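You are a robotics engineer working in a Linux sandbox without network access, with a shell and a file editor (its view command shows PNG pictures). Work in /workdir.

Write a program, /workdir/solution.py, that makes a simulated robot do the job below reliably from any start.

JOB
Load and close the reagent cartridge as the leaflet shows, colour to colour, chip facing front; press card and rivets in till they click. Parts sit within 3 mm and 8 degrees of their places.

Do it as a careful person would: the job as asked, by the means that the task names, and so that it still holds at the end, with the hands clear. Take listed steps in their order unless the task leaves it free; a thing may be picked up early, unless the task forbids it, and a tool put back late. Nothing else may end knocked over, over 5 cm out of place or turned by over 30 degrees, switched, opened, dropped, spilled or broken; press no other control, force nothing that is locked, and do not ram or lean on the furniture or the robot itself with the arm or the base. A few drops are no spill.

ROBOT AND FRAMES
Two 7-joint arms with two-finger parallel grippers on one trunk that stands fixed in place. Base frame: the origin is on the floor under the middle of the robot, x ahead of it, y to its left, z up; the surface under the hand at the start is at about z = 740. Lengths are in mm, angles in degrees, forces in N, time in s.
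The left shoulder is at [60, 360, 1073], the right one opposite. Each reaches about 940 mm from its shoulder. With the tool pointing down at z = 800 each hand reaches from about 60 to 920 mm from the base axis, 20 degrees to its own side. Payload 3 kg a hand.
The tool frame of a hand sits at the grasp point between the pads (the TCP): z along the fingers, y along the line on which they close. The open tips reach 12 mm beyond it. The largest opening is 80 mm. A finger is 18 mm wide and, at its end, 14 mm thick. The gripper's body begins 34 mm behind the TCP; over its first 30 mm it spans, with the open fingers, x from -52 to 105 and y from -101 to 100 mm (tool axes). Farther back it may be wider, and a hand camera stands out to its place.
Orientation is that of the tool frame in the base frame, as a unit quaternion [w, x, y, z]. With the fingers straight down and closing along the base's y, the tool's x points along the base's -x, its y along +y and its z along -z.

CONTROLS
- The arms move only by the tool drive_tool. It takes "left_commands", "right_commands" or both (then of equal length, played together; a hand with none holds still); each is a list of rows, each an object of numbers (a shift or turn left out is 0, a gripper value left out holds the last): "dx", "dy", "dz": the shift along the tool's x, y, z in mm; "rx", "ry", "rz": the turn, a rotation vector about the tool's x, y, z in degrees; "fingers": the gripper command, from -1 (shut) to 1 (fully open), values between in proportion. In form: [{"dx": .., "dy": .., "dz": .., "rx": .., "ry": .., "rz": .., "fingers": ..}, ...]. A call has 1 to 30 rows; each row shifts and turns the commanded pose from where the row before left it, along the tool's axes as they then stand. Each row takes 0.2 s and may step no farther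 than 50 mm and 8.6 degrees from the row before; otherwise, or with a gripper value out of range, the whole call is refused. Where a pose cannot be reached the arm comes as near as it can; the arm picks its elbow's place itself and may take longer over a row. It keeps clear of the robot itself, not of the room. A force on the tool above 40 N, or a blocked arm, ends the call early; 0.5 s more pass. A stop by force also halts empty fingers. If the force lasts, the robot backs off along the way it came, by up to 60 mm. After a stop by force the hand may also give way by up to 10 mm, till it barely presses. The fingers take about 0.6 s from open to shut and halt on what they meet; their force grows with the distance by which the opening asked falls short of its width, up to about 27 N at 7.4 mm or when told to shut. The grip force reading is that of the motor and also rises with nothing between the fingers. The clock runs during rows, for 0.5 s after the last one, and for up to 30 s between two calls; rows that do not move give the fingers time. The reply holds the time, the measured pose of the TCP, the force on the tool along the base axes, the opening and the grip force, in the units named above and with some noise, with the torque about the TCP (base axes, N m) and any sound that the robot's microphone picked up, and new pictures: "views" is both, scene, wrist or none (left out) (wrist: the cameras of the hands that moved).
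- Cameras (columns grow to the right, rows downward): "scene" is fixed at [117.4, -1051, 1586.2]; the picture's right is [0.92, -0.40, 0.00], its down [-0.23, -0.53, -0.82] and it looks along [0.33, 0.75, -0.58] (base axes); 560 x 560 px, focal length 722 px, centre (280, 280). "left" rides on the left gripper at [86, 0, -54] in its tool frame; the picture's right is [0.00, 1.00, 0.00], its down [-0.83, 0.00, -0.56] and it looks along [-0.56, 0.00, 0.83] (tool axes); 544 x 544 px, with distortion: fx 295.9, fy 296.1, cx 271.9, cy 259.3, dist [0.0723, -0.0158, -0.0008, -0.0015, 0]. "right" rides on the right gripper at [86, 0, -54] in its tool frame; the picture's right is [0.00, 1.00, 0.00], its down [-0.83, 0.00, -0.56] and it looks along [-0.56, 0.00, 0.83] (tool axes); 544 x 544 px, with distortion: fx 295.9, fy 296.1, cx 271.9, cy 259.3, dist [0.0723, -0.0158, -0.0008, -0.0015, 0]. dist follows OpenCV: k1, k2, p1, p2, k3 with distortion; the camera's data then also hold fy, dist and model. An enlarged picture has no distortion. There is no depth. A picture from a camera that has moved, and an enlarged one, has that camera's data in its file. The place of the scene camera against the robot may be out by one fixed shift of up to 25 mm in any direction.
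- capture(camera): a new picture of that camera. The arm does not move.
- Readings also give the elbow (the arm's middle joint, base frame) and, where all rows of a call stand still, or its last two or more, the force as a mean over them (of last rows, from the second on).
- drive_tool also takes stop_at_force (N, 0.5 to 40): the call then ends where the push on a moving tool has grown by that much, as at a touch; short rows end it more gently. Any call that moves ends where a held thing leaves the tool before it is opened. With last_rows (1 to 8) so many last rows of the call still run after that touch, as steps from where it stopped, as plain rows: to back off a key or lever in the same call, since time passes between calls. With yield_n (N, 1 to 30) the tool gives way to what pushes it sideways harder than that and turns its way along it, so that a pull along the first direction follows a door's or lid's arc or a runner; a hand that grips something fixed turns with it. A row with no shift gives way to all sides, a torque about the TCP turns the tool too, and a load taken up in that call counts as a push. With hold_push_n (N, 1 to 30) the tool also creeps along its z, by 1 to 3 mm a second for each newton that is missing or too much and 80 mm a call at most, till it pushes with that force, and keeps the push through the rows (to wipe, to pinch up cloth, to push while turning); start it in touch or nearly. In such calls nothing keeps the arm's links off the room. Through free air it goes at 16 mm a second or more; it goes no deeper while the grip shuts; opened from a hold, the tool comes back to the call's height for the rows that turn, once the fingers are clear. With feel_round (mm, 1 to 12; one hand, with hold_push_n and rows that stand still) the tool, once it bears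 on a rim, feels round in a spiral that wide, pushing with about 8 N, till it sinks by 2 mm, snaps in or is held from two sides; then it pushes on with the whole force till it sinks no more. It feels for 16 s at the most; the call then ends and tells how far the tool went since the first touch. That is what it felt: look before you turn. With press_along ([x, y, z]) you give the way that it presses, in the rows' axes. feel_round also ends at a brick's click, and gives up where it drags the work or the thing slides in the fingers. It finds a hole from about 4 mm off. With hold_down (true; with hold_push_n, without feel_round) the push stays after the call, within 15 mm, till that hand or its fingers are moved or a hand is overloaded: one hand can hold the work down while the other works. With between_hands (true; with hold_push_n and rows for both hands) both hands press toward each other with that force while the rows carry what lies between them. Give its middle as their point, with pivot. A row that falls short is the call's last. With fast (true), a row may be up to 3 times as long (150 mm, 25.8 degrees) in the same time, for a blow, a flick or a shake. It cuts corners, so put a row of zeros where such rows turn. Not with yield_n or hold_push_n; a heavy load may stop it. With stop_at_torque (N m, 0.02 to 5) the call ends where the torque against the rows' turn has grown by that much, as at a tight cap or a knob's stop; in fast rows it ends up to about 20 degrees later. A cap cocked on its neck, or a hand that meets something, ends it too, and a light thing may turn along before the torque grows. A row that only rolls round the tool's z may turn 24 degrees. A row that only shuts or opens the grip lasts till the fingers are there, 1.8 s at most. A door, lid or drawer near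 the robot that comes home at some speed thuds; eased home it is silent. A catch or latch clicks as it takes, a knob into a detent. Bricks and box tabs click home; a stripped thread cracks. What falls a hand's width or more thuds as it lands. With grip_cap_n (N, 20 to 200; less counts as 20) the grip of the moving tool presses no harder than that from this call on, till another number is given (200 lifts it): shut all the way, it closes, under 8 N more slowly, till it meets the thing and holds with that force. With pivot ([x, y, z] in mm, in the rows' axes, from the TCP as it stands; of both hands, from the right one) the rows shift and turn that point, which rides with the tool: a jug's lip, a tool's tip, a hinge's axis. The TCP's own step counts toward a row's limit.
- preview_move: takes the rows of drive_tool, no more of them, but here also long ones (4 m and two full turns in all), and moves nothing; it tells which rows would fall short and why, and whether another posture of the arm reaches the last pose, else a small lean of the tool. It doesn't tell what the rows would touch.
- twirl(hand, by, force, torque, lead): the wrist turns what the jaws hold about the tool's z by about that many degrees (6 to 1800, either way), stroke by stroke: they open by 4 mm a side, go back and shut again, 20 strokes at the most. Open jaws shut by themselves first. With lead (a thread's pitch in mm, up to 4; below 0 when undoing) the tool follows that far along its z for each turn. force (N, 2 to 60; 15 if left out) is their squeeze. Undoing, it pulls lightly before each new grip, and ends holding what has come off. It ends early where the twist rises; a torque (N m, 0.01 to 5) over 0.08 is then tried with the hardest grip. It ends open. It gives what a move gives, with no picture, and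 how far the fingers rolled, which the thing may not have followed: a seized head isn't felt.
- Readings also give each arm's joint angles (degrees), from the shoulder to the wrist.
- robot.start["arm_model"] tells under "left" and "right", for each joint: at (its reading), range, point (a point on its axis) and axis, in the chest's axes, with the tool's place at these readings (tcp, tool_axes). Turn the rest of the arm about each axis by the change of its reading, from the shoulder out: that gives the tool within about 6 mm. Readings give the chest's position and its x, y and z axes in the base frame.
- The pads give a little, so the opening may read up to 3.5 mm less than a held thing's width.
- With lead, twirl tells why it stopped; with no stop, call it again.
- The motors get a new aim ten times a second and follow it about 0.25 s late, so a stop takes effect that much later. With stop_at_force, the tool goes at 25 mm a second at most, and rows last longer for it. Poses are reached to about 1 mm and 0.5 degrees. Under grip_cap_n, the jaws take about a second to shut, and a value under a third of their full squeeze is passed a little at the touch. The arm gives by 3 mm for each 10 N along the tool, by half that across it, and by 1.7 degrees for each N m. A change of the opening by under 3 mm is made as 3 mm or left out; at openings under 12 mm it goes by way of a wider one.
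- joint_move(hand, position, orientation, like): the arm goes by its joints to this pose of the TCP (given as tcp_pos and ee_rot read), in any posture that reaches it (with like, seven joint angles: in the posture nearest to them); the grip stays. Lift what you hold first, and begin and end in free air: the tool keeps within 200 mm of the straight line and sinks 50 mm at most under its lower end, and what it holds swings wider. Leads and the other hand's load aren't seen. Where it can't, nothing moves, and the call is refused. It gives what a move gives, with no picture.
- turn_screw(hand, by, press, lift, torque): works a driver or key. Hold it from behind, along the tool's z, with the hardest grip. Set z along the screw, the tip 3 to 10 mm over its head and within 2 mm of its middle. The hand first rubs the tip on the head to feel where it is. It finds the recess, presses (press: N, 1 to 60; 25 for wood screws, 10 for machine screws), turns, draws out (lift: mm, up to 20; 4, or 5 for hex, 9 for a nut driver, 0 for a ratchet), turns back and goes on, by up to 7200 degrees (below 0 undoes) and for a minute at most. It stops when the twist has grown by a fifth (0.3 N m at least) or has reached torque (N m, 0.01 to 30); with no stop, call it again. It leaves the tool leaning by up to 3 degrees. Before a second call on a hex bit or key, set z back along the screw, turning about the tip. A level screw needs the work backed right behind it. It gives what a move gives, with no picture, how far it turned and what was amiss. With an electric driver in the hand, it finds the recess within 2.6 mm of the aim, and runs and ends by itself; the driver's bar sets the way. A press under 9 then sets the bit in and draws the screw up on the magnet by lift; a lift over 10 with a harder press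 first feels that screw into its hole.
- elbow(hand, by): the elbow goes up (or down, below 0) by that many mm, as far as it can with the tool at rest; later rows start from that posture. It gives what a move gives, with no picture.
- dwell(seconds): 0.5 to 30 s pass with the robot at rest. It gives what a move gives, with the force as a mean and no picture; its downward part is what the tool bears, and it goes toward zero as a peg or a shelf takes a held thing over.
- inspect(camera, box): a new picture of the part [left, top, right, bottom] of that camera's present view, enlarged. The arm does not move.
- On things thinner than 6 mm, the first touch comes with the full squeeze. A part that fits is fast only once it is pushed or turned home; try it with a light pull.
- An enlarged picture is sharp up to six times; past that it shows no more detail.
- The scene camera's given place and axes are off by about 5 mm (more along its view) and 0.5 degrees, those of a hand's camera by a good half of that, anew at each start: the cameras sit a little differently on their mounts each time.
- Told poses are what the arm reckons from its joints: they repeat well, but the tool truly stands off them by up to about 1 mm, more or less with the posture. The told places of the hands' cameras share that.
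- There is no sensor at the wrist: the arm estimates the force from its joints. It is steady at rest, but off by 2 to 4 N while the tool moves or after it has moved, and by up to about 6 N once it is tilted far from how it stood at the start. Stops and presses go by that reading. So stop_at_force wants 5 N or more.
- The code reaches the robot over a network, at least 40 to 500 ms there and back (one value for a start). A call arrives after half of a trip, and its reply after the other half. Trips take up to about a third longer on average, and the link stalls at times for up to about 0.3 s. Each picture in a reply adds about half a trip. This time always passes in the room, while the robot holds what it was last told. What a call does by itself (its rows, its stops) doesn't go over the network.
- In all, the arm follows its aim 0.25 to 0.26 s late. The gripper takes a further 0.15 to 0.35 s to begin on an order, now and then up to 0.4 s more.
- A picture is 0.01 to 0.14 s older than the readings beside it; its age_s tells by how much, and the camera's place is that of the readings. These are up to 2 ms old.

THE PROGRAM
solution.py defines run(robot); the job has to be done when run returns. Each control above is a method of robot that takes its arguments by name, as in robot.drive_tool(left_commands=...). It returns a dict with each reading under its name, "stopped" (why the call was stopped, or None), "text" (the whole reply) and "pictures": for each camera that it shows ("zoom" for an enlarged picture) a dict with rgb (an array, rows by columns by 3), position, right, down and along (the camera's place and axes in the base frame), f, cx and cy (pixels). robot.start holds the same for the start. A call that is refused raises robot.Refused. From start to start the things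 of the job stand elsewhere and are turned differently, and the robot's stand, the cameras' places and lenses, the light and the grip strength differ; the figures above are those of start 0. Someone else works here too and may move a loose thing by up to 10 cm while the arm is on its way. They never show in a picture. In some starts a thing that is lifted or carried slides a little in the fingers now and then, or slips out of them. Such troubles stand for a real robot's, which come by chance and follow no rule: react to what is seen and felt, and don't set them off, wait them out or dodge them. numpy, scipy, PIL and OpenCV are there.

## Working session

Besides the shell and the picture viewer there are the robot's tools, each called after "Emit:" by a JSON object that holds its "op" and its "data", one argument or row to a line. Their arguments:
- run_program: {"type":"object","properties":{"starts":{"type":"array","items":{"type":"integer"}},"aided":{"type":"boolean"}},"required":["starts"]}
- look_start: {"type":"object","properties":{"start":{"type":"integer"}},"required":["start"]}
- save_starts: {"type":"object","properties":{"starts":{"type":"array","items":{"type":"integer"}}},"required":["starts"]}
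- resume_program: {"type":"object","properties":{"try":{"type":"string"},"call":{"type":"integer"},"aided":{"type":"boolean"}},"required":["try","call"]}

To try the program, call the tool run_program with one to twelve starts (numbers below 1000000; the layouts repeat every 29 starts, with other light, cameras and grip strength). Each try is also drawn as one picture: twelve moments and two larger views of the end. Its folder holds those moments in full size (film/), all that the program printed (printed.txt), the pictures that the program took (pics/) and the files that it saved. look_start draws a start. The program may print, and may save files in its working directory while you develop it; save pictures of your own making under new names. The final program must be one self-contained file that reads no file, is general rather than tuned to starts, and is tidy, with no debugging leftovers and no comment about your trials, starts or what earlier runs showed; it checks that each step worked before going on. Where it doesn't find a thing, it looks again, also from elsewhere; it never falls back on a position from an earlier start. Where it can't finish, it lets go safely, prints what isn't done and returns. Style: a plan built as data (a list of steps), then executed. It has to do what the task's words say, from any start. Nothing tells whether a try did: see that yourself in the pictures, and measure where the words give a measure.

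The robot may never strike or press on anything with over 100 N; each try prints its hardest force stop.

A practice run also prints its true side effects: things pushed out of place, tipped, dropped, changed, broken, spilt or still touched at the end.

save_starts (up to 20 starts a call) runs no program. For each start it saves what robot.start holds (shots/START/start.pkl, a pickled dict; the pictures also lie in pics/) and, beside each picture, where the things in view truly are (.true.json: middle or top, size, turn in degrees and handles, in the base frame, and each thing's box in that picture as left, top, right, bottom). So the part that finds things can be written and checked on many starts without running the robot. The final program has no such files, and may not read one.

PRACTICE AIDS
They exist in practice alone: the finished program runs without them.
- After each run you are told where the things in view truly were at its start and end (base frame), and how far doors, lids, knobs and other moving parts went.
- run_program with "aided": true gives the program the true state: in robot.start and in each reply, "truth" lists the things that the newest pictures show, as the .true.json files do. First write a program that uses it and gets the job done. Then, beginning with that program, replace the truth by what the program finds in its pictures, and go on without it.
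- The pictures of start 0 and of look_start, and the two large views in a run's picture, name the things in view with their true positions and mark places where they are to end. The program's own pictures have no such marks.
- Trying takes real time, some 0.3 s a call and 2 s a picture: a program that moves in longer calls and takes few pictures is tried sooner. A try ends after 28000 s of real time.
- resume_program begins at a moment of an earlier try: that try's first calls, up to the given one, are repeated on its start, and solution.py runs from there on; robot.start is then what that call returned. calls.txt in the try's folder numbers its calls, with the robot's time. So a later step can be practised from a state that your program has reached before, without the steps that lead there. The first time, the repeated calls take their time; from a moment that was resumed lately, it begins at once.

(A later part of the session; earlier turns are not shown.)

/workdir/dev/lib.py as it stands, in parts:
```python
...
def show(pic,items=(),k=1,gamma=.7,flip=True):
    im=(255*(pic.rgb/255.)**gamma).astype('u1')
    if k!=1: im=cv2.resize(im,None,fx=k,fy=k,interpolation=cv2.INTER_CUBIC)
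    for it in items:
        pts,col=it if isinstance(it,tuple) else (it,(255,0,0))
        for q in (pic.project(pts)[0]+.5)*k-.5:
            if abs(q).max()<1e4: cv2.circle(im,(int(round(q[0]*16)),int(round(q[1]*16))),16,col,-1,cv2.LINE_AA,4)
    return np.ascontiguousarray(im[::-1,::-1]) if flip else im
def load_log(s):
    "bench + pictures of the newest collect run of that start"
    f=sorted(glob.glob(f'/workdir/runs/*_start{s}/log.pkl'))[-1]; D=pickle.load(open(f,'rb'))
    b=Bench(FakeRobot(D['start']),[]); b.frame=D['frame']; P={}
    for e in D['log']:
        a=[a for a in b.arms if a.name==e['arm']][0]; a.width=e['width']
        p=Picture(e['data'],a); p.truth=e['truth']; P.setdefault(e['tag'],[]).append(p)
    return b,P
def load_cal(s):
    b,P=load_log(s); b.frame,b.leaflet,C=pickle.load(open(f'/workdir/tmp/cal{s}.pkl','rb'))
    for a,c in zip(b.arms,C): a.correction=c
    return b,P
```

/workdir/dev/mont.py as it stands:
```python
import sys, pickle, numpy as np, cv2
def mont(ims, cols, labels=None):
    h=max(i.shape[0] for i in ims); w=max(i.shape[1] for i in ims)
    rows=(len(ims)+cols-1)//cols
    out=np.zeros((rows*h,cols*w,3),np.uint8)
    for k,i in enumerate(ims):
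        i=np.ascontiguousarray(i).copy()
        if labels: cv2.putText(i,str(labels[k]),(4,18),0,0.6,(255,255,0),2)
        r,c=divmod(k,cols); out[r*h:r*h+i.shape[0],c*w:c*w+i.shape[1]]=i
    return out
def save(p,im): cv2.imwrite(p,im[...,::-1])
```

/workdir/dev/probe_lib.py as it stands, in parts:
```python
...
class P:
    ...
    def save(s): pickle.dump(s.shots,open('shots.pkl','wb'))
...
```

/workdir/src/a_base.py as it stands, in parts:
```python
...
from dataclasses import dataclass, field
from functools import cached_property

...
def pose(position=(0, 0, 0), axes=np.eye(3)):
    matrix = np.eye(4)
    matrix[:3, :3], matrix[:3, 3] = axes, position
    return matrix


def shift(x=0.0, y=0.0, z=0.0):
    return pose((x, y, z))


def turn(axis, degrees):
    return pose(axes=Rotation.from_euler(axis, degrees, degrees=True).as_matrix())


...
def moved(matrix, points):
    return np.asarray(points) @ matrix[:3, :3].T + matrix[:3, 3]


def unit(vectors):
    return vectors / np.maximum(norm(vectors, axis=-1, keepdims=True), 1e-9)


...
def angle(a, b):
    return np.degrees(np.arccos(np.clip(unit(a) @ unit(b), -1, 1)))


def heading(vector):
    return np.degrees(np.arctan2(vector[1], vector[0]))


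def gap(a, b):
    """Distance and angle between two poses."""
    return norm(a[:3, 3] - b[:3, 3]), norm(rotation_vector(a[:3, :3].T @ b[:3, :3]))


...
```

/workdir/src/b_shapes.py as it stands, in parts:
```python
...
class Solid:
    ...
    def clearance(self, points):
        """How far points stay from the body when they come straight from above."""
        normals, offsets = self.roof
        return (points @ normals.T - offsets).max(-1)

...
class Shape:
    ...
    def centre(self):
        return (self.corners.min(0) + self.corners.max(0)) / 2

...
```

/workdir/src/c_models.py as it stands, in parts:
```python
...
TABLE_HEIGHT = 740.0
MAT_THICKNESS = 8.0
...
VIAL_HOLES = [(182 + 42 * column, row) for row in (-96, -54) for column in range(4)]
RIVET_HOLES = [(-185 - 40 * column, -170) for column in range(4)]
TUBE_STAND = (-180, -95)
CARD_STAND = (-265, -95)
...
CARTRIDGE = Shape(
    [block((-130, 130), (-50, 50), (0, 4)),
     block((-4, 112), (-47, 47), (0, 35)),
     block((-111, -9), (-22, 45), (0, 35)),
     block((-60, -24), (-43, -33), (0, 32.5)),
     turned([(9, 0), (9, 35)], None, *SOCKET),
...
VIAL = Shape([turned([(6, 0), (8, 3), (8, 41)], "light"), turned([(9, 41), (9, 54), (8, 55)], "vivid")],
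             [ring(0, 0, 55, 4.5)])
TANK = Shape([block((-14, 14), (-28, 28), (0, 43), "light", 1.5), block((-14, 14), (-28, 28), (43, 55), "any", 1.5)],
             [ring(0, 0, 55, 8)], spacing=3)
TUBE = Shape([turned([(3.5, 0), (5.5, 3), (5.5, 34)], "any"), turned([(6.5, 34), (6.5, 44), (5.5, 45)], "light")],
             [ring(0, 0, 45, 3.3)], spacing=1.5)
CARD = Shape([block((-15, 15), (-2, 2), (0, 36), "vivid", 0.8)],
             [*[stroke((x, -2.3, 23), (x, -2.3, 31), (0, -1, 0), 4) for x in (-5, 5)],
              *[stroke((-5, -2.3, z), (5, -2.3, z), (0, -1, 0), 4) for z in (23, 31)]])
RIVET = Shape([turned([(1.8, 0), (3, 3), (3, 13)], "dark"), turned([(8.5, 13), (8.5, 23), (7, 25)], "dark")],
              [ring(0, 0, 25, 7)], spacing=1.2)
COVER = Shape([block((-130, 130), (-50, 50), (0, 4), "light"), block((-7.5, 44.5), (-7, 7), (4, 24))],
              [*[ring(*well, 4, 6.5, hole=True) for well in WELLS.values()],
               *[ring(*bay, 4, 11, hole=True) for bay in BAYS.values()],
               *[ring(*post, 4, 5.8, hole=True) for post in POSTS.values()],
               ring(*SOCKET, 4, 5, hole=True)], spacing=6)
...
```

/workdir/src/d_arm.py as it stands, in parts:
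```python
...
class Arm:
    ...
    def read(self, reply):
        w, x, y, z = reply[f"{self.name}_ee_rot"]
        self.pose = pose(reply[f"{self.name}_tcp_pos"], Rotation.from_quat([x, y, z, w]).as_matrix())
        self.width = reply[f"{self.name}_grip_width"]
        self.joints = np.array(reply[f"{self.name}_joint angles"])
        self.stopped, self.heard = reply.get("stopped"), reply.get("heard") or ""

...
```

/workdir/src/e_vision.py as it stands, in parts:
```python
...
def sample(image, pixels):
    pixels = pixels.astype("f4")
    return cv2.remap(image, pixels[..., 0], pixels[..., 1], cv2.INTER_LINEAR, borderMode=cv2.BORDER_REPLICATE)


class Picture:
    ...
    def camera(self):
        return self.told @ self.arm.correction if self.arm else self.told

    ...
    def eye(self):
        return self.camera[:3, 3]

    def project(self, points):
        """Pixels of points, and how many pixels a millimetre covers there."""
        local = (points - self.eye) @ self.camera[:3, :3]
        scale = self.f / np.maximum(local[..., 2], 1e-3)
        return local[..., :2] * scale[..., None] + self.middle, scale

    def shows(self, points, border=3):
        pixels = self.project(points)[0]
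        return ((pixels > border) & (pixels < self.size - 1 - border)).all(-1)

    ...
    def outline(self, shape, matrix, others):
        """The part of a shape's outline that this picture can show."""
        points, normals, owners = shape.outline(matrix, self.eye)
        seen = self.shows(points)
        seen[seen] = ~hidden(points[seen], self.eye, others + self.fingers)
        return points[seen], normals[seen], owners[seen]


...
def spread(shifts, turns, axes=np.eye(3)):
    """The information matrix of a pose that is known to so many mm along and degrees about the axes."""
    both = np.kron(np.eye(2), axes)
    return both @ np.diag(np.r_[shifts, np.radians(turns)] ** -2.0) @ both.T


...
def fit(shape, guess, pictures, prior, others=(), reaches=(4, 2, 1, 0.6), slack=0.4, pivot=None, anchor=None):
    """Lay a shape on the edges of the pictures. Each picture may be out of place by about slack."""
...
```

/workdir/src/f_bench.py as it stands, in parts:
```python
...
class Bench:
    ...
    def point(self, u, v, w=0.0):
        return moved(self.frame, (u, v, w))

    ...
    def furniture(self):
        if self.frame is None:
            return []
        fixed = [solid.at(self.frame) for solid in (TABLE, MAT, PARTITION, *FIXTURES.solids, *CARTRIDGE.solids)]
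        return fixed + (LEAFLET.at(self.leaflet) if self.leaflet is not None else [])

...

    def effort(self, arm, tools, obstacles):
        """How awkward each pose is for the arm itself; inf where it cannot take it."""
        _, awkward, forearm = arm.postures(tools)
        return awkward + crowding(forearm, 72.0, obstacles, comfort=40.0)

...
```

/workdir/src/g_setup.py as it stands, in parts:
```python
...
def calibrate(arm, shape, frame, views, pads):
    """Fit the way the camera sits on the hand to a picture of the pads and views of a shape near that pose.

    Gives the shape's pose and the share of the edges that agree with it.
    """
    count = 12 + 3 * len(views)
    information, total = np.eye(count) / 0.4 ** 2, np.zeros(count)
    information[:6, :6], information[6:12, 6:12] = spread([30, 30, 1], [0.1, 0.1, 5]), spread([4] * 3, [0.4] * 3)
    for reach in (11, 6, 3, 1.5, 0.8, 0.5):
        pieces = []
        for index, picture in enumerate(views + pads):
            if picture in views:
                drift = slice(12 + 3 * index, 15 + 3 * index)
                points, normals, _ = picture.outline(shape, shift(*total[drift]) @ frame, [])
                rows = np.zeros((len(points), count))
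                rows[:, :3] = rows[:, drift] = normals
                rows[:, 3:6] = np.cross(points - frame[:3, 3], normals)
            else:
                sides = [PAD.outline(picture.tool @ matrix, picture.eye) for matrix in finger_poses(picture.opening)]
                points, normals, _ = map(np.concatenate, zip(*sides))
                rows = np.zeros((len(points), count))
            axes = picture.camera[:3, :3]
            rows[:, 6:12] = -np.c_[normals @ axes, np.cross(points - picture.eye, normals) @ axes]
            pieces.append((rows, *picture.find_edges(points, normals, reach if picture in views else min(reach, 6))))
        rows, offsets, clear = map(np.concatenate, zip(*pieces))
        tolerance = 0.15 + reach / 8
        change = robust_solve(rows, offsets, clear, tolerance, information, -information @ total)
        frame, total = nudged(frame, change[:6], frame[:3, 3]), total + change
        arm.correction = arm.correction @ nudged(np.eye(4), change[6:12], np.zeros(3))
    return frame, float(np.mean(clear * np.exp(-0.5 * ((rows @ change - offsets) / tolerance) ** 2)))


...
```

```bash
cd /workdir && sed -i 's/picture.find_edges(points, normals, reach if picture in views else min(reach, 6))/picture.find_edges(points, normals, reach)/; s/for reach in (11, 6, 3, 1.5, 0.8, 0.5):/for reach in (10, 8, 5, 3, 2, 1, 0.6):/' src/g_setup.py && cat > tmp/p.py <<'E'
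exec(open('dev/lib.py').read())
rng=np.random.default_rng(0); bad=0;n=0
for s in [1,2,4,5,8,11,14,16,18,20,23,28]:
    b,P=load_cal(s); row=[]
    for p in P['pad']:
        a=p.arm; a.correction=np.eye(4); calibrate(a,None,np.eye(4),[],[p]); C=a.correction.copy(); e=[]
        for k in range(12):
            d=rng.normal(size=3)*4; a.correction=C@shift(*d)
            F,ag=calibrate(a,None,np.eye(4),[],[p]); err=gap(a.correction,C)[0]; n+=1
            if err>1 or ag<.6: bad+=1; print(s,a.name,d,round(err,1),round(ag,2))
            e.append(ag)
        row.append(round(np.median(e),2))
    print(s,row)
print(bad,n)
E
python3 tmp/p.py
```

```text
1 left [ 5.22  3.79 -2.81] 9.1 0.4
1 left [-5.06 -2.49  0.17] 13.6 0.32
1 left [-9.3  -0.88 -4.98] 11.6 0.4
1 left [ 5.47 -2.66  1.41] 16.0 0.29
1 left [ 3.61  0.38 -2.97] 9.0 0.41
1 right [-2.62 -0.52  3.14] 7.2 0.32
1 right [ 5.97 -5.04  6.06] 9.6 0.3
1 right [5.38 3.13 1.06] 0.2 0.39
1 right [-1.26  5.83  7.84] 8.7 0.33
1 right [7.21 5.26 1.43] 0.3 0.39
1 right [-4.83 -0.02  2.63] 1.0 0.37
1 right [-5.15  1.58  1.72] 1.0 0.37
1 right [ 2.78 -4.74 -2.65] 9.6 0.31
1 right [-1.75 -4.68  6.96] 8.4 0.34
1 right [-1.98  1.32 -1.03] 6.8 0.31
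1 right [6.33 5.28 2.53] 0.2 0.39
1 right [-8.81  0.21  2.73] 12.9 0.28
1 [np.float64(0.87), np.float64(0.33)]
2 left [ 4.02 -2.47  7.29] 16.1 0.4
2 left [-5.28 -2.65  3.74] 13.1 0.32
2 left [0.2  8.01 0.75] 17.3 0.35
2 left [-2.53 -1.51 -4.36] 13.7 0.46
2 left [-5.11  2.52  2.32] 12.0 0.39
2 left [ 5.18 -3.02  6.76] 16.1 0.4
2 left [-2.94  1.    4.13] 6.7 0.65
2 left [-5.61  2.01  3.96] 12.1 0.38
2 left [-5.12 -2.85  2.48] 13.1 0.33
2 right [-9.    1.55 -2.33] 12.9 0.48
2 right [ 2.78 -3.03  5.68] 6.9 0.63
2 right [2.9  3.37 4.66] 7.0 0.63
2 right [-5.71 -0.54 -3.08] 12.8 0.47
2 right [-4.12 -4.17  1.07] 14.2 0.22
2 right [-9.46  4.91  1.36] 14.1 0.32
2 [np.float64(0.4), np.float64(0.76)]
4 left [ 1.28 -1.44 -7.61] 6.5 0.54
4 left [-9.59  2.05 -1.19] 10.7 0.42
4 left [-2.12 -0.94  7.27] 6.8 0.61
4 left [6.59 3.67 4.27] 12.5 0.39
4 left [ 4.12 -7.74 -0.96] 15.8 0.36
4 right [-1.9  -7.78 -5.23] 12.1 0.41
4 right [ 6.57 -5.13 -2.34] 15.9 0.28
4 right [-2.45 -6.42  2.92] 12.9 0.28
4 right [-5.17 -1.89  5.51] 13.0 0.26
4 right [ 0.54  9.24 -3.15] 12.0 0.39
4 [np.float64(0.94), np.float64(0.9)]
5 right [-0.03 -2.24 -3.47] 9.6 0.37
5 right [12.26 -0.31 -8.07] 22.7 0.24
5 right [-2.59  2.71 -2.  ] 5.5 0.62
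5 right [ 5.44  4.01 -0.61] 5.6 0.62
5 right [-1.89 -4.02 -2.8 ] 8.0 0.35
5 right [-5.89  4.82  6.36] 9.3 0.46
5 right [-5.02 -4.73 -7.07] 10.7 0.37
5 right [ -3.86 -12.43  -4.57] 14.1 0.37
5 right [ 5.19 -1.38  3.42] 4.2 0.39
5 right [-1.96  7.04  0.8 ] 5.5 0.62
5 right [-1.53 10.21 -1.3 ] 12.6 0.48
5 right [-4.88  0.81 -0.16] 7.7 0.42
5 left [-3.32  9.38 -2.82] 14.5 0.27
5 left [11.02  4.16 -3.13] 13.7 0.28
5 left [ -0.88  -2.12 -11.74] 15.4 0.57
5 [np.float64(0.41), np.float64(0.97)]
8 left [-5.74  2.56  3.02] 6.5 0.67
8 left [-15.09   1.04  -0.1 ] 13.2 0.39
8 right [ 3.83 -0.46  1.67] 0.6 0.41
8 right [-1.5   0.27 -1.17] 0.4 0.4
8 right [ 1.18 -6.04  2.58] 12.8 0.41
8 right [-0.92  1.43 -1.36] 0.4 0.4
8 right [ 1.28 -4.29  4.76] 12.7 0.39
8 right [-6.81 -4.16  0.94] 4.9 0.34
8 right [ 5.85  1.11 -0.99] 0.5 0.4
8 right [-5.7  -0.77 -0.08] 8.1 0.37
8 right [ 6.76  2.49 -6.12] 7.2 0.43
8 right [ 8.11 -1.58 -3.52] 7.1 0.43
8 right [ 5.9  -0.2  -1.47] 7.2 0.27
8 right [0.88 3.38 3.97] 5.7 0.37
8 [np.float64(0.91), np.float64(0.4)]
11 left [-5.5   7.99  3.79] 14.1 0.37
11 left [-5.92 -3.47  0.49] 13.3 0.37
11 left [-3.18 -1.95 -3.9 ] 13.6 0.4
11 right [ 6.38 -4.38  1.45] 0.3 0.4
11 right [ 1.78 -1.44  2.33] 0.1 0.42
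11 right [-5.75  8.48 -5.37] 10.1 0.28
11 right [ 3.68 -4.48  4.6 ] 11.7 0.24
11 right [-1.54  0.63  0.21] 0.1 0.42
11 right [  4.4   -1.29 -11.87] 8.9 0.59
11 right [-3.04  0.73 -1.76] 9.5 0.27
11 right [ 3.08  4.06 -0.59] 9.4 0.29
11 right [-5.96  5.54  4.33] 0.3 0.41
11 right [-1.2   8.43 -1.4 ] 9.5 0.29
11 right [-4.55 -0.62  4.31] 3.5 0.34
11 right [-3.75  7.8  -3.59] 9.7 0.27
11 [np.float64(0.96), np.float64(0.32)]
14 right [ 4.32 -6.    5.43] 9.8 0.29
14 right [4.24 3.08 8.  ] 6.7 0.58
14 right [ 4.32  5.13 -2.16] 11.9 0.36
14 right [ 3.15 -5.19 -7.75] 10.7 0.43
14 right [-4.2   4.59  4.27] 11.5 0.39
14 left [ -1.19  -1.38 -10.02] 15.8 0.57
14 left [-3.43 -0.76  6.07] 6.6 0.62
14 left [ -1.01 -15.6    1.85] 23.1 0.42
14 left [ 2.19  7.06 -1.95] 14.6 0.27
14 left [-2.85 -1.38  5.42] 6.7 0.62
14 left [ 0.87 -2.7   4.57] 6.7 0.62
14 [np.float64(0.9), np.float64(0.8)]
16 left [ 1.76  2.88 -2.83] 7.3 0.93
16 left [-0.53  5.19 -3.87] 7.2 0.93
16 left [ 7.71  7.52 -6.85] 16.2 0.35
16 left [-0.56  1.37 -3.04] 7.2 0.93
16 left [-0.41  5.8   2.51] 11.3 0.39
16 left [ 1.48 -1.32  7.26] 3.9 0.51
16 left [ 3.25 -0.81 -6.31] 7.3 0.93
16 left [ 1.49 -4.57 -6.86] 7.3 0.93
16 right [-1.12  1.13  5.13] 6.3 0.65
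16 right [ 1.13  3.22 -4.9 ] 15.0 0.41
16 right [-1.51  0.55  6.03] 6.3 0.65
16 right [-0.66  1.89  5.49] 6.3 0.65
16 right [-4.01 -3.12  5.07] 6.4 0.64
16 [np.float64(0.62), np.float64(0.98)]
18 right [-2.76  5.33 -5.  ] 11.6 0.48
18 right [-3.21 -3.47  1.7 ] 13.2 0.32
18 right [-4.12  2.58 -6.1 ] 11.2 0.56
18 right [-2.22  0.15 -5.01] 11.1 0.55
18 right [-6.08 -6.26  0.2 ] 13.3 0.33
18 right [-4.63 -5.46 -0.92] 13.3 0.33
18 right [9.11 1.11 3.05] 9.7 0.35
18 left [1.9  6.23 7.25] 6.7 0.6
18 left [1.45 2.09 3.63] 6.7 0.61
18 left [6.93 0.61 4.92] 12.0 0.25
18 left [-9.18  0.42 -5.06] 13.6 0.31
18 [np.float64(0.55), np.float64(0.97)]
20 right [-2.39  3.07  9.57] 10.2 0.64
20 right [-6.74 -3.01  4.48] 11.8 0.39
20 right [-0.58  4.64 -4.04] 13.1 0.48
20 right [-4.    5.22  0.61] 13.2 0.47
20 left [ 3.4  -2.42  5.51] 6.6 0.6
20 left [ 6.52  5.2  -1.39] 13.4 0.34
20 left [-10.07  -1.25   0.57] 12.8 0.42
20 left [3.31 2.19 3.67] 6.6 0.6
20 [np.float64(0.98), np.float64(0.96)]
23 left [-4.74 -4.24 -6.88] 12.3 0.44
23 left [ 4.88  2.04 -7.67] 14.5 0.45
23 left [1.87 2.11 5.5 ] 6.1 0.59
23 left [-7.26  6.95  5.08] 18.9 0.4
23 right [2.29 9.53 0.82] 15.2 0.26
23 right [ 0.67 -1.8   8.47] 6.7 0.62
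23 right [ 1.42 -9.44  4.03] 11.5 0.27
23 right [ 2.25 -4.17  9.89] 11.7 0.29
23 right [-4.84 -6.93 -4.62] 15.2 0.3
23 right [-2.56  2.83  4.08] 6.8 0.62
23 [np.float64(0.88), np.float64(0.78)]
28 left [-4.22  0.96  3.15] 13.4 0.31
28 left [-4.33 -2.01 -4.15] 12.7 0.47
28 left [-5.16  0.41 -2.94] 10.2 0.41
28 left [2.99 0.63 6.85] 6.5 0.61
28 left [ 0.94 -3.32  4.46] 6.5 0.61
28 left [ 0.7   4.77 -5.06] 14.6 0.4
28 right [-0.16 -2.22  0.75] 5.1 0.38
28 right [ 3.5  -3.61  0.  ] 4.0 0.45
28 right [-0.3   1.87 -0.26] 6.1 0.39
28 right [-0.06 -3.96  0.09] 3.1 0.41
28 right [-3.69  2.06 -0.41] 6.1 0.4
28 right [ 0.16 -3.56  3.22] 7.4 0.37
28 right [2.77 3.45 8.91] 9.1 0.45
28 right [-0.21  4.81 -0.5 ] 6.1 0.4
28 right [1.58 1.46 1.06] 3.2 0.37
28 right [ 2.63 -1.22  0.16] 3.9 0.45
28 right [ 2.14  6.99 -3.37] 9.2 0.45
28 right [-7.22 -1.94  0.36] 8.6 0.43
28 [np.float64(0.79), np.float64(0.4)]
157 288
```

```bash
cd /workdir && python3 - <<'E'
p='src/g_setup.py'; s=open(p).read()
s=s.replace('''    count = 12 + 3 * len(views)
    information, total = np.eye(count) / 0.4 ** 2, np.zeros(count)
''','''    prior = spread([12, 12, 4], [0.5, 0.5, 3])
    singles = [max((fit(shape, frame @ turn("z", yaw), [view], prior, reaches=(reach, 6, 3, 1.5, 0.8))
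                    for yaw in (-2, 0, 2) for reach in (9, 16)), key=lambda single: single.quality).pose for view in views]
    frame, count = singles[0], 12 + 3 * len(views)
    total = np.r_[np.zeros(12), np.ravel([single[:3, 3] - frame[:3, 3] for single in singles])]
    total[2] = frame[2, 3] - TABLE_HEIGHT - MAT_THICKNESS
    frame = pose(frame[:3, 3]) @ turn("z", heading(frame[:3, 0]))
    information = np.eye(count) / 0.4 ** 2
''')
s=s.replace('''    for reach in (10, 8, 5, 3, 2, 1, 0.6):
        pieces = []
        for index, picture in enumerate(views + pads):
            if picture in views:''','''    for reach in (3, 2.5, 2, 1.5, 1, 0.6):
        pieces = []
        for index, picture in enumerate(views + [pads] * (reach <= 2)):
            if picture is not pads:''')
open(p,'w').write(s)
E
cat > tmp/p.py <<'E'
exec(open('dev/lib.py').read())
rng=np.random.default_rng(0); bad=0;n=0; t=time.time()
for s in [1,2,4,5,8,11,14,16,18,20,23,28]:
    b,P=load_log(s); row=[]
    for p in P['pad']:
        a=p.arm; V=[q for q in P['cal'] if q.arm is a]
        if len(V)<3: continue
        F0,ag=calibrate(a,CARTRIDGE,b.frame,V,p); C=a.correction.copy(); row.append(round(ag,2))
        for k in range(3):
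            d=rng.normal(size=3)*4; a.correction=C@shift(*d)
            F,ag=calibrate(a,CARTRIDGE,F0@shift(*rng.normal(size=2)*5)@turn('z',rng.normal()*1.5),V,p); err=gap(a.correction,C)[0]; n+=1
            if err>.5 or ag<.7: bad+=1; print(s,a.name,d,round(err,1),round(ag,2))
    print(s,row,end='; ')
print(bad,n,time.time()-t)
E
python3 tmp/p.py | tail -20
```

```text
1 [0.93, 0.96]; 2 [0.85, 0.83]; 4 [0.9]; 5 [0.92, 0.96]; 8 [0.76]; 11 [0.92]; 14 left [-1.91  5.56  1.41] 0.6 0.66
14 left [ 4.35 -0.2  -1.13] 0.9 0.44
14 [0.83, 0.9]; 16 [0.95]; 18 right [-0.03 -2.24 -3.47] 6.7 0.11
18 [0.92, 0.84]; 20 right [-3.32  9.38 -2.82] 0.3 0.69
20 left [11.02  4.16 -3.13] 13.9 0.51
20 [0.96, 0.87]; 23 left [4.81 2.55 2.23] 13.5 0.53
23 [0.93, 0.86]; 28 [0.91]; 6 57 55.67702603340149
```

```bash
cd /workdir && python3 - <<'E'
p='src/g_setup.py'; s=open(p).read()
i=s.index("    prior = spread([12, 12, 4]"); j=s.index("    frame, count = singles[0]")
s=s[:i]+'''    starts = [frame @ shift(u, v) @ turn("z", yaw) for u, v, yaw in itertools.product((-8, 0, 8), (-8, 0, 8), (-1, 1))]
    singles = [max((fit(shape, start, [view], spread([9, 9, 5], [0.4, 0.4, 3]), reaches=(7, 4, 2, 1), slack=0.01)
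                    for start in starts), key=lambda single: single.quality).pose for view in views]
'''+s[j:]
open(p,'w').write(s)
E
python3 tmp/p.py | tail -20
```

```text
1 [0.93, 0.96]; 2 [0.85, 0.83]; 4 [0.9]; 5 [0.92, 0.96]; 8 [0.76]; 11 [0.92]; 14 left [-1.91  5.56  1.41] 0.6 0.66
14 [0.83, 0.9]; 16 [0.95]; 18 left [-5.02 -4.73 -7.07] 1.8 0.58
18 [0.92, 0.84]; 20 left [11.02  4.16 -3.13] 13.9 0.51
20 [0.96, 0.87]; 23 left [4.81 2.55 2.23] 13.4 0.53
23 [0.93, 0.86]; 28 [0.91]; 4 57 104.29780578613281
```

```bash
cd /workdir && cat > tmp/p.py <<'E'
exec(open('dev/lib.py').read())
_rs=robust_solve
def robust_solve(*a):
    c=_rs(*a)
    if len(c)>12: print(len(a[0]),c[:3],np.degrees(c[5]).round(2),c[6:9],np.degrees(c[9:12]),c[12:],np.median(abs(a[0]@c-a[1])).round(2))
    return c
for s,d in ((14,[-1.91,5.56,1.41]),(23,[4.81,2.55,2.23])):
    b,P=load_cal(s); a=b.arms[0]; p=[p for p in P['pad'] if p.arm is a][0]
    V=[p for p in P['cal'] if p.arm is a]; a.correction=a.correction@shift(*d)
    F,ag=calibrate(a,CARTRIDGE,b.frame@shift(3,-4),V,p); print(ag)
E
python3 tmp/p.py
```

```text
1137 [ 3.76  4.48 -1.06] -0.01 [ 2.06 -5.48 -2.06] [-0.04 -0.   -0.04] [-0.06  0.09 -0.16 -7.67 -0.1  -0.24 -8.81 -7.55 -0.4 ] 0.07
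1137 [0. 0. 0.] -0.0 [ 0.01 -0.02  0.01] [-0. -0. -0.] [-0.    0.   -0.01  0.    0.    0.   -0.   -0.    0.01] 0.07
1217 [ 0.02 -0.02 -0.57] 0.04 [-0.29 -0.1   0.59] [ 0.04  0.06 -0.01] [-0.08 -0.01 -0.03  0.02 -0.03 -0.05  0.06  0.04 -0.01] 0.06
1217 [0. 0. 0.] 0.01 [-0.02  0.01  0.02] [ 0.    0.01 -0.01] [-0.01 -0.   -0.01  0.01 -0.01 -0.    0.01  0.01  0.01] 0.06
1217 [0.   0.   0.02] 0.03 [-0.04  0.02  0.02] [ 0.    0.01 -0.02] [-0.02  0.   -0.01  0.01 -0.01 -0.01  0.01  0.01  0.02] 0.06
1217 [-0.    0.01  0.01] 0.02 [-0.03  0.02  0.02] [ 0.01  0.01 -0.02] [-0.01  0.01 -0.01  0.   -0.01 -0.01  0.01  0.    0.02] 0.06
0.9050794509570993
1107 [-3.32  5.06  0.05] -0.08 [-4.94 -2.52 -1.93] [ 0.04 -0.02  0.07] [  0.1   -0.06   0.05  -2.14  -7.37   0.05   4.65 -10.83   0.11] 0.04
1107 [0.01 0.01 0.  ] 0.0 [ 0.   -0.06 -0.01] [-0.01  0.    0.  ] [ 0.   -0.    0.01 -0.   -0.    0.    0.    0.   -0.01] 0.04
1187 [0.   0.02 0.28] -0.01 [ 0.27  0.06 -0.26] [-0.02 -0.05 -0.02] [ 0.05 -0.03  0.    0.01  0.03  0.04 -0.06  0.    0.  ] 0.04
1187 [0.   0.01 0.01] -0.02 [ 0.02  0.   -0.01] [-0.   -0.01  0.02] [ 0.01 -0.01 -0.01  0.    0.01  0.01 -0.01  0.01 -0.  ] 0.04
1187 [0.   0.01 0.01] -0.01 [ 0.02 -0.01 -0.01] [-0.   -0.    0.01] [ 0.01 -0.01 -0.01  0.    0.01  0.01 -0.01  0.   -0.  ] 0.04
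1187 [0.   0.01 0.01] -0.01 [ 0.01 -0.01 -0.  ] [-0.   -0.    0.01] [ 0.01 -0.01 -0.01  0.    0.01  0.01 -0.01  0.   -0.  ] 0.04
0.9349875568928073
```

```bash
cd /workdir && cat > src/h_search.py <<'E'


# ---------------------------------------------------------------- finding the parts

class EdgeMap:
    """A picture laid flat on the bench, in cells of a millimetre: how clear an edge is in each of eight directions."""

    TILE, STEP = 40, 2

    def __init__(self, picture, height):
        self.eye, self.height = picture.eye, height
        rays = np.c_[(np.array([[0, 0], [0, 1], [1, 0], [1, 1]]) * picture.size - picture.middle) / picture.f, np.ones(4)]
        rays = rays @ picture.camera[:3, :3].T
        rays[:, 2] = np.minimum(rays[:, 2], -0.55 * norm(rays, axis=1))
        level = turn("z", heading(picture.camera[:3, 0]))
        corners = moved(inv(level), self.eye + rays * (height - self.eye[2]) / rays[:, 2:])
        self.plane, self.size = level @ pose(corners.min(0)), np.ptp(corners, axis=0)[:2].astype(int)
        x, y = (np.arange(2 * side) / 2 - 0.25 for side in self.size)
        points = moved(self.plane, np.stack(np.meshgrid(x, y, [0.0]), -1)[:, :, 0])
        tones = cv2.GaussianBlur(sample(picture.tones, picture.project(points)[0]), (0, 0), 0.6)
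        across, down = (cv2.Sobel(tones, cv2.CV_32F, *order, scale=1 / 8) for order in ((1, 0), (0, 1)))
        doubled = (across ** 2 - down ** 2).sum(2) + 2j * (across * down).sum(2)
        strength = abs(doubled) / (abs(doubled) + (1.5 + 1.5 * picture.grain) ** 2)
        self.shown = picture.shows(points)[::2, ::2]
        layers = []
        for direction in np.arange(8) * np.pi / 4:
            layer = (strength * ((1 + np.cos(np.angle(doubled) - direction)) / 2) ** 6).astype("f4")
            layer = cv2.blur(cv2.dilate(layer, np.ones((5, 5))), (3, 3))[::2, ::2]
            layers.append(np.pad(np.where(self.shown, layer, 0.3), 1, constant_values=0.3))
        self.layers = (255 * np.array(layers)).astype("u1")

    def scores(self, shape, attitude, xs, ys):
        """How well the shape's outline meets edges with the shape at each place of a small grid."""
        middle = np.array([xs.mean(), ys.mean(), 0])
        eye = moved(inv(self.plane), self.eye)
        points, normals, _ = shape.outline(pose(middle) @ attitude, eye, spacing=1.8 * shape.spacing)
        stretch = (eye[2] / (eye[2] - points[:, 2]))[:, None]
        columns, rows = (
            np.rint(eye[axis] + (points[:, [axis]] + places - middle[axis] - eye[axis]) * stretch + 1).astype("i4")
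            .clip(0, self.size[axis] + 1) for axis, places in enumerate((xs, ys)))
        layer = np.rint(heading(normals.T) / 22.5).astype("i4") % 8
        rows = (layer[:, None] * self.layers.shape[1] + rows) * self.layers.shape[2]
        return self.layers.ravel().take(rows[:, :, None] + columns[:, None]).sum(0, dtype="i4") / (255 * len(points))

    def search(self, shape, attitudes, least):
        """The places where the shape shows best in one of the attitudes: (score, pose) for each."""
        xs, ys = (np.arange(0, side, self.STEP) for side in self.size)
        scores = np.zeros((len(attitudes), len(ys), len(xs)), "f4")
        for top, left in itertools.product(range(0, len(ys), self.TILE), range(0, len(xs), self.TILE)):
            rows, columns = slice(top, top + self.TILE), slice(left, left + self.TILE)
            if self.shown[::self.STEP, ::self.STEP][rows, columns].any():
                scores[:, rows, columns] = [self.scores(shape, attitude, xs[columns], ys[rows]) for attitude in attitudes]
        best = scores.max(0)
        peaks = np.argwhere((best >= cv2.dilate(best, np.ones((7, 7)))) & (best > least))
        return [(float(best[row, column]), self.plane @ shift(xs[column], ys[row]) @ attitudes[scores[:, row, column].argmax()])
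                for row, column in peaks]


def resting(shape, attitude):
    """The pose of the shape in that attitude, on the plane z = 0 and with its middle over the origin."""
    middle = moved(attitude, shape.centre)
    return shift(-middle[0], -middle[1], -moved(attitude, shape.corners)[:, 2].min()) @ attitude


def headings(shape, attitude, span):
    """The shape at rest, turned in steps over that span of degrees."""
    count = max(1, round(span * shape.radius / 240))
    return [turn("z", span * index / count) @ resting(shape, attitude) for index in range(count)]
E
cat >> dev/lib.py <<'E'
def truths(b,P):
    T={}
    for k in P:
        for p in P[k]:
            tr=p.truth
            if isinstance(tr,dict): tr=tr.get('things',tr)
            for t in tr or []:
                if 'centre' in t and 'shirt' not in t['name']: T[(t['name'],tuple(np.round(np.array(t['centre'])/3)))]=t
    return list(T.values())
E
cat > tmp/p.py <<'E'
exec(open('dev/lib.py').read())
b,P=load_cal(14)
print(type(P['survey'][3].truth), str(P['survey'][3].truth)[:700])
p=P['survey'][2]; t=time.time(); m=EdgeMap(p,744); print(m.size,time.time()-t,p.grain)
I=np.eye(4)
for nm,sh,att in (('riv',RIVET,headings(RIVET,turn('y',90),360)),('tank',TANK,headings(TANK,turn('y',90),360)),('vial',VIAL,headings(VIAL,I,0))):
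    t=time.time(); c=sorted(m.search(sh,att,.4),key=lambda c:-c[0]); print(nm,len(att),round(time.time()-t,2),len(c),[(round(s,2),moved(T,sh.centre).round().tolist()) for s,T in c[:5]])
save('tmp/a.png',mont([show(p),np.dstack([m.layers.max(0)]*3),np.dstack([m.layers[0]]*3)],3))
E
python3 tmp/p.py
```

```text
<class 'list'> [{'name': 'red reagent vial', 'centre': [589.0, -370.0, 767.0], 'size': [18.0, 18.0, 55.0], 'yaw': 35.0, 'tilt': 0, 'foot_top_z': [740.0, 795.0]}, {'name': 'orange reagent vial', 'centre': [716.0, -238.0, 775.0], 'size': [18.0, 18.0, 55.0], 'yaw': -120.0, 'tilt': 0, 'foot_top_z': [748.0, 803.0]}, {'name': 'yellow reagent vial', 'centre': [785.0, -202.0, 775.0], 'size': [18.0, 18.0, 55.0], 'yaw': -83.0, 'tilt': 0, 'foot_top_z': [748.0, 803.0]}, {'name': 'green reagent vial', 'centre': [694.0, -409.0, 767.0], 'size': [18.0, 18.0, 55.0], 'yaw': -94.0, 'tilt': 0, 'foot_top_z': [740.0, 795.0]}, {'name': 'blue reagent vial', 'centre': [623.0, -190.0, 777.0], 'size': [18.0, 18.0, 55.0], 'yaw': -87.
[377 306] 0.22626042366027832 0.8984229564666748
riv 21 0.59 63 [(0.87, [560.0, 290.0, 752.0]), (0.75, [465.0, 81.0, 752.0]), (0.72, [602.0, 254.0, 752.0]), (0.71, [483.0, 272.0, 752.0]), (0.7, [483.0, 257.0, 752.0])]
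tank 61 1.34 93 [(0.69, [518.0, 287.0, 758.0]), (0.6, [531.0, 287.0, 758.0]), (0.59, [519.0, 301.0, 758.0]), (0.59, [464.0, 255.0, 758.0]), (0.59, [504.0, 285.0, 758.0])]
vial 1 0.02 26 [(0.58, [556.0, 299.0, 772.0]), (0.52, [473.0, 129.0, 772.0]), (0.52, [548.0, 350.0, 772.0]), (0.52, [541.0, 360.0, 772.0]), (0.51, [490.0, 256.0, 772.0])]
```

View /workdir/tmp/a.png

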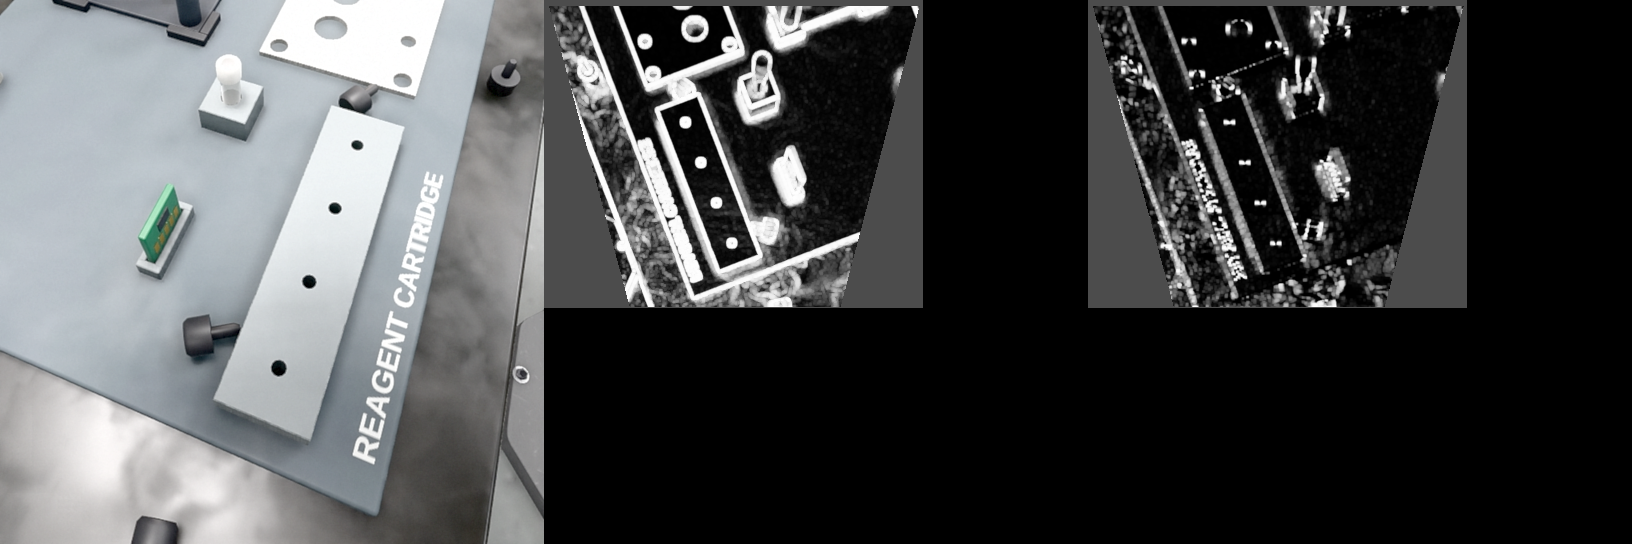

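```bash
cd /workdir && cat > src/c_parts.py <<'E'


# ---------------------------------------------------------------- the parts

UPRIGHT, ON_SIDE, ON_EDGE, ON_HEAD = np.eye(4), turn("y", 90), turn("x", 90), turn("y", 180)


@dataclass(eq=False)
class Kind:
    """What parts of one sort share."""
    shape: Shape
    symmetry: int        # the least turn about its own axis, in degrees, that leaves it alike; 0 if it is round
    rests: list          # the attitudes in which it may be found
    holders: list        # the holes and stands, in bench axes, that hold it upright
    step: int = 2        # how finely pictures are searched for it


VIALS = Kind(VIAL, 0, [UPRIGHT, turn("y", 88.5), ON_HEAD], [shift(*hole, 2) for hole in VIAL_HOLES])
TANKS = Kind(TANK, 180, [UPRIGHT, ON_SIDE, ON_EDGE, ON_HEAD], [], step=3)
TUBES = Kind(TUBE, 0, [UPRIGHT, turn("y", 88.5), ON_HEAD], [shift(*TUBE_STAND, 2)])
CARDS = Kind(CARD, 360, [UPRIGHT, ON_EDGE, turn("x", -90)], [shift(*CARD_STAND)])
COVERS = Kind(COVER, 360, [UPRIGHT], [], step=6)
RIVETS = Kind(RIVET, 0, [ON_SIDE, ON_HEAD], [shift(*hole, 3.2) for hole in RIVET_HOLES])


@dataclass(eq=False)
class Part:
    """One part: where it belongs (bench axes), and where it is as far as that is known (base axes)."""
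    name: str
    kind: Kind
    seat: np.ndarray
    colour: tuple = None
    pose: np.ndarray = None
    seated: bool = False

    @property
    def shape(self):
        return self.kind.shape
E
python3 - <<'E'
p='/workdir/src/h_search.py'; s=open(p).read()
s=s.replace("    TILE, STEP = 40, 2\n\n","")
i=s.index("        tones = cv2.GaussianBlur(sample("); j=s.index("    def scores(")
s=s[:i]+'''        tones = sample(picture.tones, picture.project(points)[0])
        fine, soft = (doubled_slopes(cv2.GaussianBlur(tones, (0, 0), blur)) for blur in (0.6, 2.5))
        sharp = np.maximum(abs(fine) ** 0.5 - abs(soft) ** 0.5, 0)
        strength = sharp ** 2 / (sharp ** 2 + (0.6 + picture.grain) ** 2)
        self.shown = picture.shows(points)[::2, ::2]
        layers = []
        for direction in np.arange(8) * np.pi / 4:
            layer = (strength * ((1 + np.cos(np.angle(fine) - direction)) / 2) ** 6).astype("f4")
            layer = cv2.blur(cv2.dilate(layer, np.ones((5, 5))), (3, 3))[::2, ::2]
            layers.append(np.pad(np.where(self.shown, layer, 0.25), 1, constant_values=0.25))
        self.layers = (255 * np.array(layers)).astype("u1")

'''+s[j:]
s=s.replace('''class EdgeMap:''','''def doubled_slopes(tones):
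    """The slopes of a colour picture as complex numbers, squared so that rising and falling edges are alike."""
    across, down = (cv2.Sobel(tones, cv2.CV_32F, *order, scale=1 / 8) for order in ((1, 0), (0, 1)))
    return ((across + 1j * down) ** 2).sum(2)


class EdgeMap:''')
s=s.replace("def scores(self, shape, attitude, xs, ys):","def scores(self, layers, shape, attitude, xs, ys):")
s=s.replace('''self.layers.shape[1] + rows) * self.layers.shape[2]
        return self.layers.ravel()''','''layers.shape[1] + rows) * layers.shape[2]
        return layers.ravel()''')
i=s.index("    def search(")
s=s[:i]+'''    def search(self, shape, attitudes, step):
        """The places where the shape shows well in one of the attitudes: (score, pose) for each."""
        layers = np.array([cv2.dilate(layer, np.ones((step - 1, step - 1))) for layer in self.layers])
        xs, ys = (np.arange(0, side, step) for side in self.size)
        scores = np.zeros((len(attitudes), len(ys), len(xs)), "f4")
        for top, left in itertools.product(range(0, len(ys), 40), range(0, len(xs), 40)):
            rows, columns = slice(top, top + 40), slice(left, left + 40)
            if self.shown[::step, ::step][rows, columns].any():
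                scores[:, rows, columns] = [self.scores(layers, shape, attitude, xs[columns], ys[rows])
                                            for attitude in attitudes]
        best, which = scores.max(0), scores.argmax(0)
        peaks = np.argwhere((best >= cv2.dilate(best, np.ones((7, 7)))) & (best > 0.36))
        return [(float(best[row, column]), self.plane @ shift(xs[column], ys[row]) @ attitudes[which[row, column]])
                for row, column in peaks]


def resting(shape, attitude):
    """The pose of the shape in that attitude, on the plane z = 0 and with its middle over the origin."""
    middle = moved(attitude, shape.centre)
    return shift(-middle[0], -middle[1], -moved(attitude, shape.corners)[:, 2].min()) @ attitude


def headings(kind, attitude):
    """The part at rest in that attitude, turned in steps through all headings that look different."""
    span = kind.symmetry if abs(attitude[2, 2]) > 0.9 else 360
    count = max(1, round(span * kind.shape.radius / (110 * kind.step)))
    return [turn("z", span * index / count) @ resting(kind.shape, attitude) for index in range(count)]


def paints(shape, matrix, picture, others):
    """The colours just inside the outline of each painted solid, as far as the picture shows them."""
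    points, normals, owners = picture.outline(shape, matrix, others)
    colours = sample(picture.rgb, picture.project(points - 1.8 * normals)[0][None])[0] if len(points) else points
    return [colours[owners == index].astype(float) for index, solid in enumerate(shape.solids) if solid.paint]
'''
open(p,'w').write(s)
p='/workdir/src/f_bench.py'; s=open(p).read()
s=s.replace('''    def effort(''','''    def floor(self, point, solids):
        """The height of what lies under the point, edges aside."""
        below = [solid.high[2] for solid in solids
                 if norm(solid.centre[:2] - point[:2]) < solid.radius and solid.clearance(point * [1, 1, 0]) < -2]
        return max(below, default=0.0)

    def effort(''')
open(p,'w').write(s)
E
cat > tmp/p.py <<'E'
exec(open('dev/lib.py').read())
from multiprocessing import Pool
cv2.setNumThreads(1)
KINDS=dict(vial=VIALS,tank=TANKS,tube=TUBES,card=CARDS,cover=COVERS,rivet=RIVETS)
def job(s):
    b,P=load_cal(s); out=[]; fur=b.furniture(); t=time.time()
    for i,p in enumerate(P['survey']):
        m=EdgeMap(p,744)
        for nm,k in KINDS.items():
            for r,att in enumerate(k.rests):
                for sc,T in sorted(m.search(k.shape,headings(k,att),k.step),key=lambda c:-c[0])[:25]: out.append((i,nm,r,sc,T))
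    pickle.dump(out,open(f'tmp/cand{s}.pkl','wb')); return s,len(out),round(time.time()-t)
with Pool(2) as pool: print(pool.map(job,[14,16]))
E
OMP_NUM_THREADS=1 OPENBLAS_NUM_THREADS=1 python3 tmp/p.py
```

```text
[(14, 7997, 195), (16, 7688, 200)]
```

```bash
cd /workdir && python3 - <<'E'
p='/workdir/src/h_search.py'; s=open(p).read()
s=s.replace('''        points, normals, _ = shape.outline(pose(middle) @ attitude, eye, spacing=1.8 * shape.spacing)
''','''        sight = np.rint(7 * unit(eye - middle - moved(attitude, shape.centre)) @ attitude[:3, :3])
        points, normals = sketch(shape, *sight.tolist())
        points, normals = moved(attitude, points) + middle, normals @ attitude[:3, :3].T
''')
s=s.replace('''class EdgeMap:''','''@cache
def sketch(shape, *sight):
    """A sparse outline of the shape as it looks from about that direction."""
    return shape.outline(np.eye(4), shape.centre + 260 * unit(np.array(sight)), 1.8 * shape.spacing)[:2]


class EdgeMap:''')
s=s.replace('''        eye = moved(inv(self.plane), self.eye)
        sight''','''        eye = self.eye
        sight''')
s=s.replace("        self.eye, self.height = picture.eye, height\n","").replace("self.eye + rays * (height - self.eye[2])","picture.eye + rays * (height - picture.eye[2])")
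s=s.replace("        x, y = (np.arange(2 * side)","        self.eye = moved(inv(self.plane), picture.eye)\n        x, y = (np.arange(2 * side)")
open(p,'w').write(s)
p='/workdir/src/a_base.py'; s=open(p).read()
s=s.replace("import cached_property","import cache, cached_property"); open(p,'w').write(s)
E
sed -i 's/\[14,16\]/[0,1,2,4,5,8,11,14,16,18,20,23,28]/' tmp/p.py; cp tmp/p.py dev/cands.py
cat > tmp/q.py <<'E'
exec(open('dev/lib.py').read())
KINDS=dict(vial=VIALS,tank=TANKS,tube=TUBES,card=CARDS,cover=COVERS,rivet=RIVETS)
for s in map(int,sys.argv[1:]):
    b,P=load_cal(s); C=pickle.load(open(f'tmp/cand{s}.pkl','rb')); T=truths(b,P); fur=b.furniture()
    for nm,k in KINDS.items():
        tr=[t for t in T if nm in t['name']]; hit={i:[] for i in range(len(tr))}; false=[]
        for i,n,r,sc,M in C:
            if n!=nm: continue
            c=moved(M,k.shape.centre); d=[norm(c[:2]-t['centre'][:2]) for t in tr]
            if min(d)<9: hit[int(np.argmin(d))].append((round(sc,2),r))
            elif abs(b.floor(c,fur)-744)<10: false.append((round(sc,2),r))
        print(s,nm,[max(h,default=0) for h in hit.values()],'F',sorted(false)[::-1][:6],sum(f[0]>.55 for f in false))
E
python3 tmp/q.py 14 16
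```

```text
14 vial [(0.85, 0), (0.85, 0), (0.79, 0), (0.93, 0), (0.83, 0), (0.87, 0), (0.87, 1), (0.84, 0)] F [(0.8, 1), (0.78, 1), (0.77, 2), (0.76, 1), (0.75, 1), (0.74, 1)] 143
14 tank [(0.97, 1), (0.93, 0), (0.93, 1)] F [(0.81, 3), (0.8, 3), (0.8, 3), (0.79, 3), (0.79, 3), (0.77, 3)] 188
14 tube [(0.69, 2)] F [(0.87, 0), (0.76, 1), (0.76, 1), (0.74, 2), (0.74, 1), (0.74, 1)] 170
14 card [(0.86, 0)] F [(0.91, 0), (0.91, 0), (0.91, 0), (0.91, 0), (0.91, 0), (0.9, 0)] 359
14 cover [(0.73, 0)] F [(0.62, 0), (0.6, 0), (0.58, 0), (0.56, 0), (0.56, 0), (0.55, 0)] 5
14 rivet [(0.92, 0), (0.86, 0)] F [(0.87, 0), (0.86, 1), (0.83, 0), (0.8, 1), (0.79, 1), (0.76, 1)] 127
16 vial [(0.95, 1), (0.84, 0), (0.89, 0), (0.89, 0), (0.76, 0), (0.88, 0), (0.92, 1), (0.87, 0)] F [(0.77, 1), (0.75, 1), (0.75, 1), (0.75, 1), (0.73, 1), (0.71, 1)] 125
16 tank [(0.97, 0), (0.84, 0), (0.87, 0)] F [(0.81, 3), (0.81, 3), (0.79, 3), (0.79, 2), (0.78, 2), (0.76, 3)] 165
16 tube [(0.87, 0)] F [(0.78, 0), (0.76, 1), (0.75, 1), (0.75, 1), (0.74, 1), (0.74, 1)] 170
16 card [(0.87, 0)] F [(0.93, 0), (0.92, 0), (0.91, 0), (0.9, 0), (0.89, 0), (0.89, 0)] 425
16 cover [(0.97, 0)] F [(0.65, 0), (0.59, 0), (0.57, 0), (0.56, 0), (0.56, 0), (0.54, 0)] 5
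16 rivet [(0.85, 0), (0.84, 0)] F [(0.87, 1), (0.82, 1), (0.79, 1), (0.76, 0), (0.75, 1), (0.74, 0)] 153
```

```bash
cd /workdir && time OMP_NUM_THREADS=1 OPENBLAS_NUM_THREADS=1 python3 dev/cands.py
```

```text
[(0, 7885, 62), (1, 8255, 60), (2, 7780, 50), (4, 8798, 53), (5, 8226, 61), (8, 7372, 61), (11, 8428, 60), (14, 7918, 60), (16, 7669, 59), (18, 7615, 53), (20, 7841, 59), (23, 7973, 54), (28, 7368, 48)]
real	6m26.943s
user	12m9.444s
sys	0m4.899s
```

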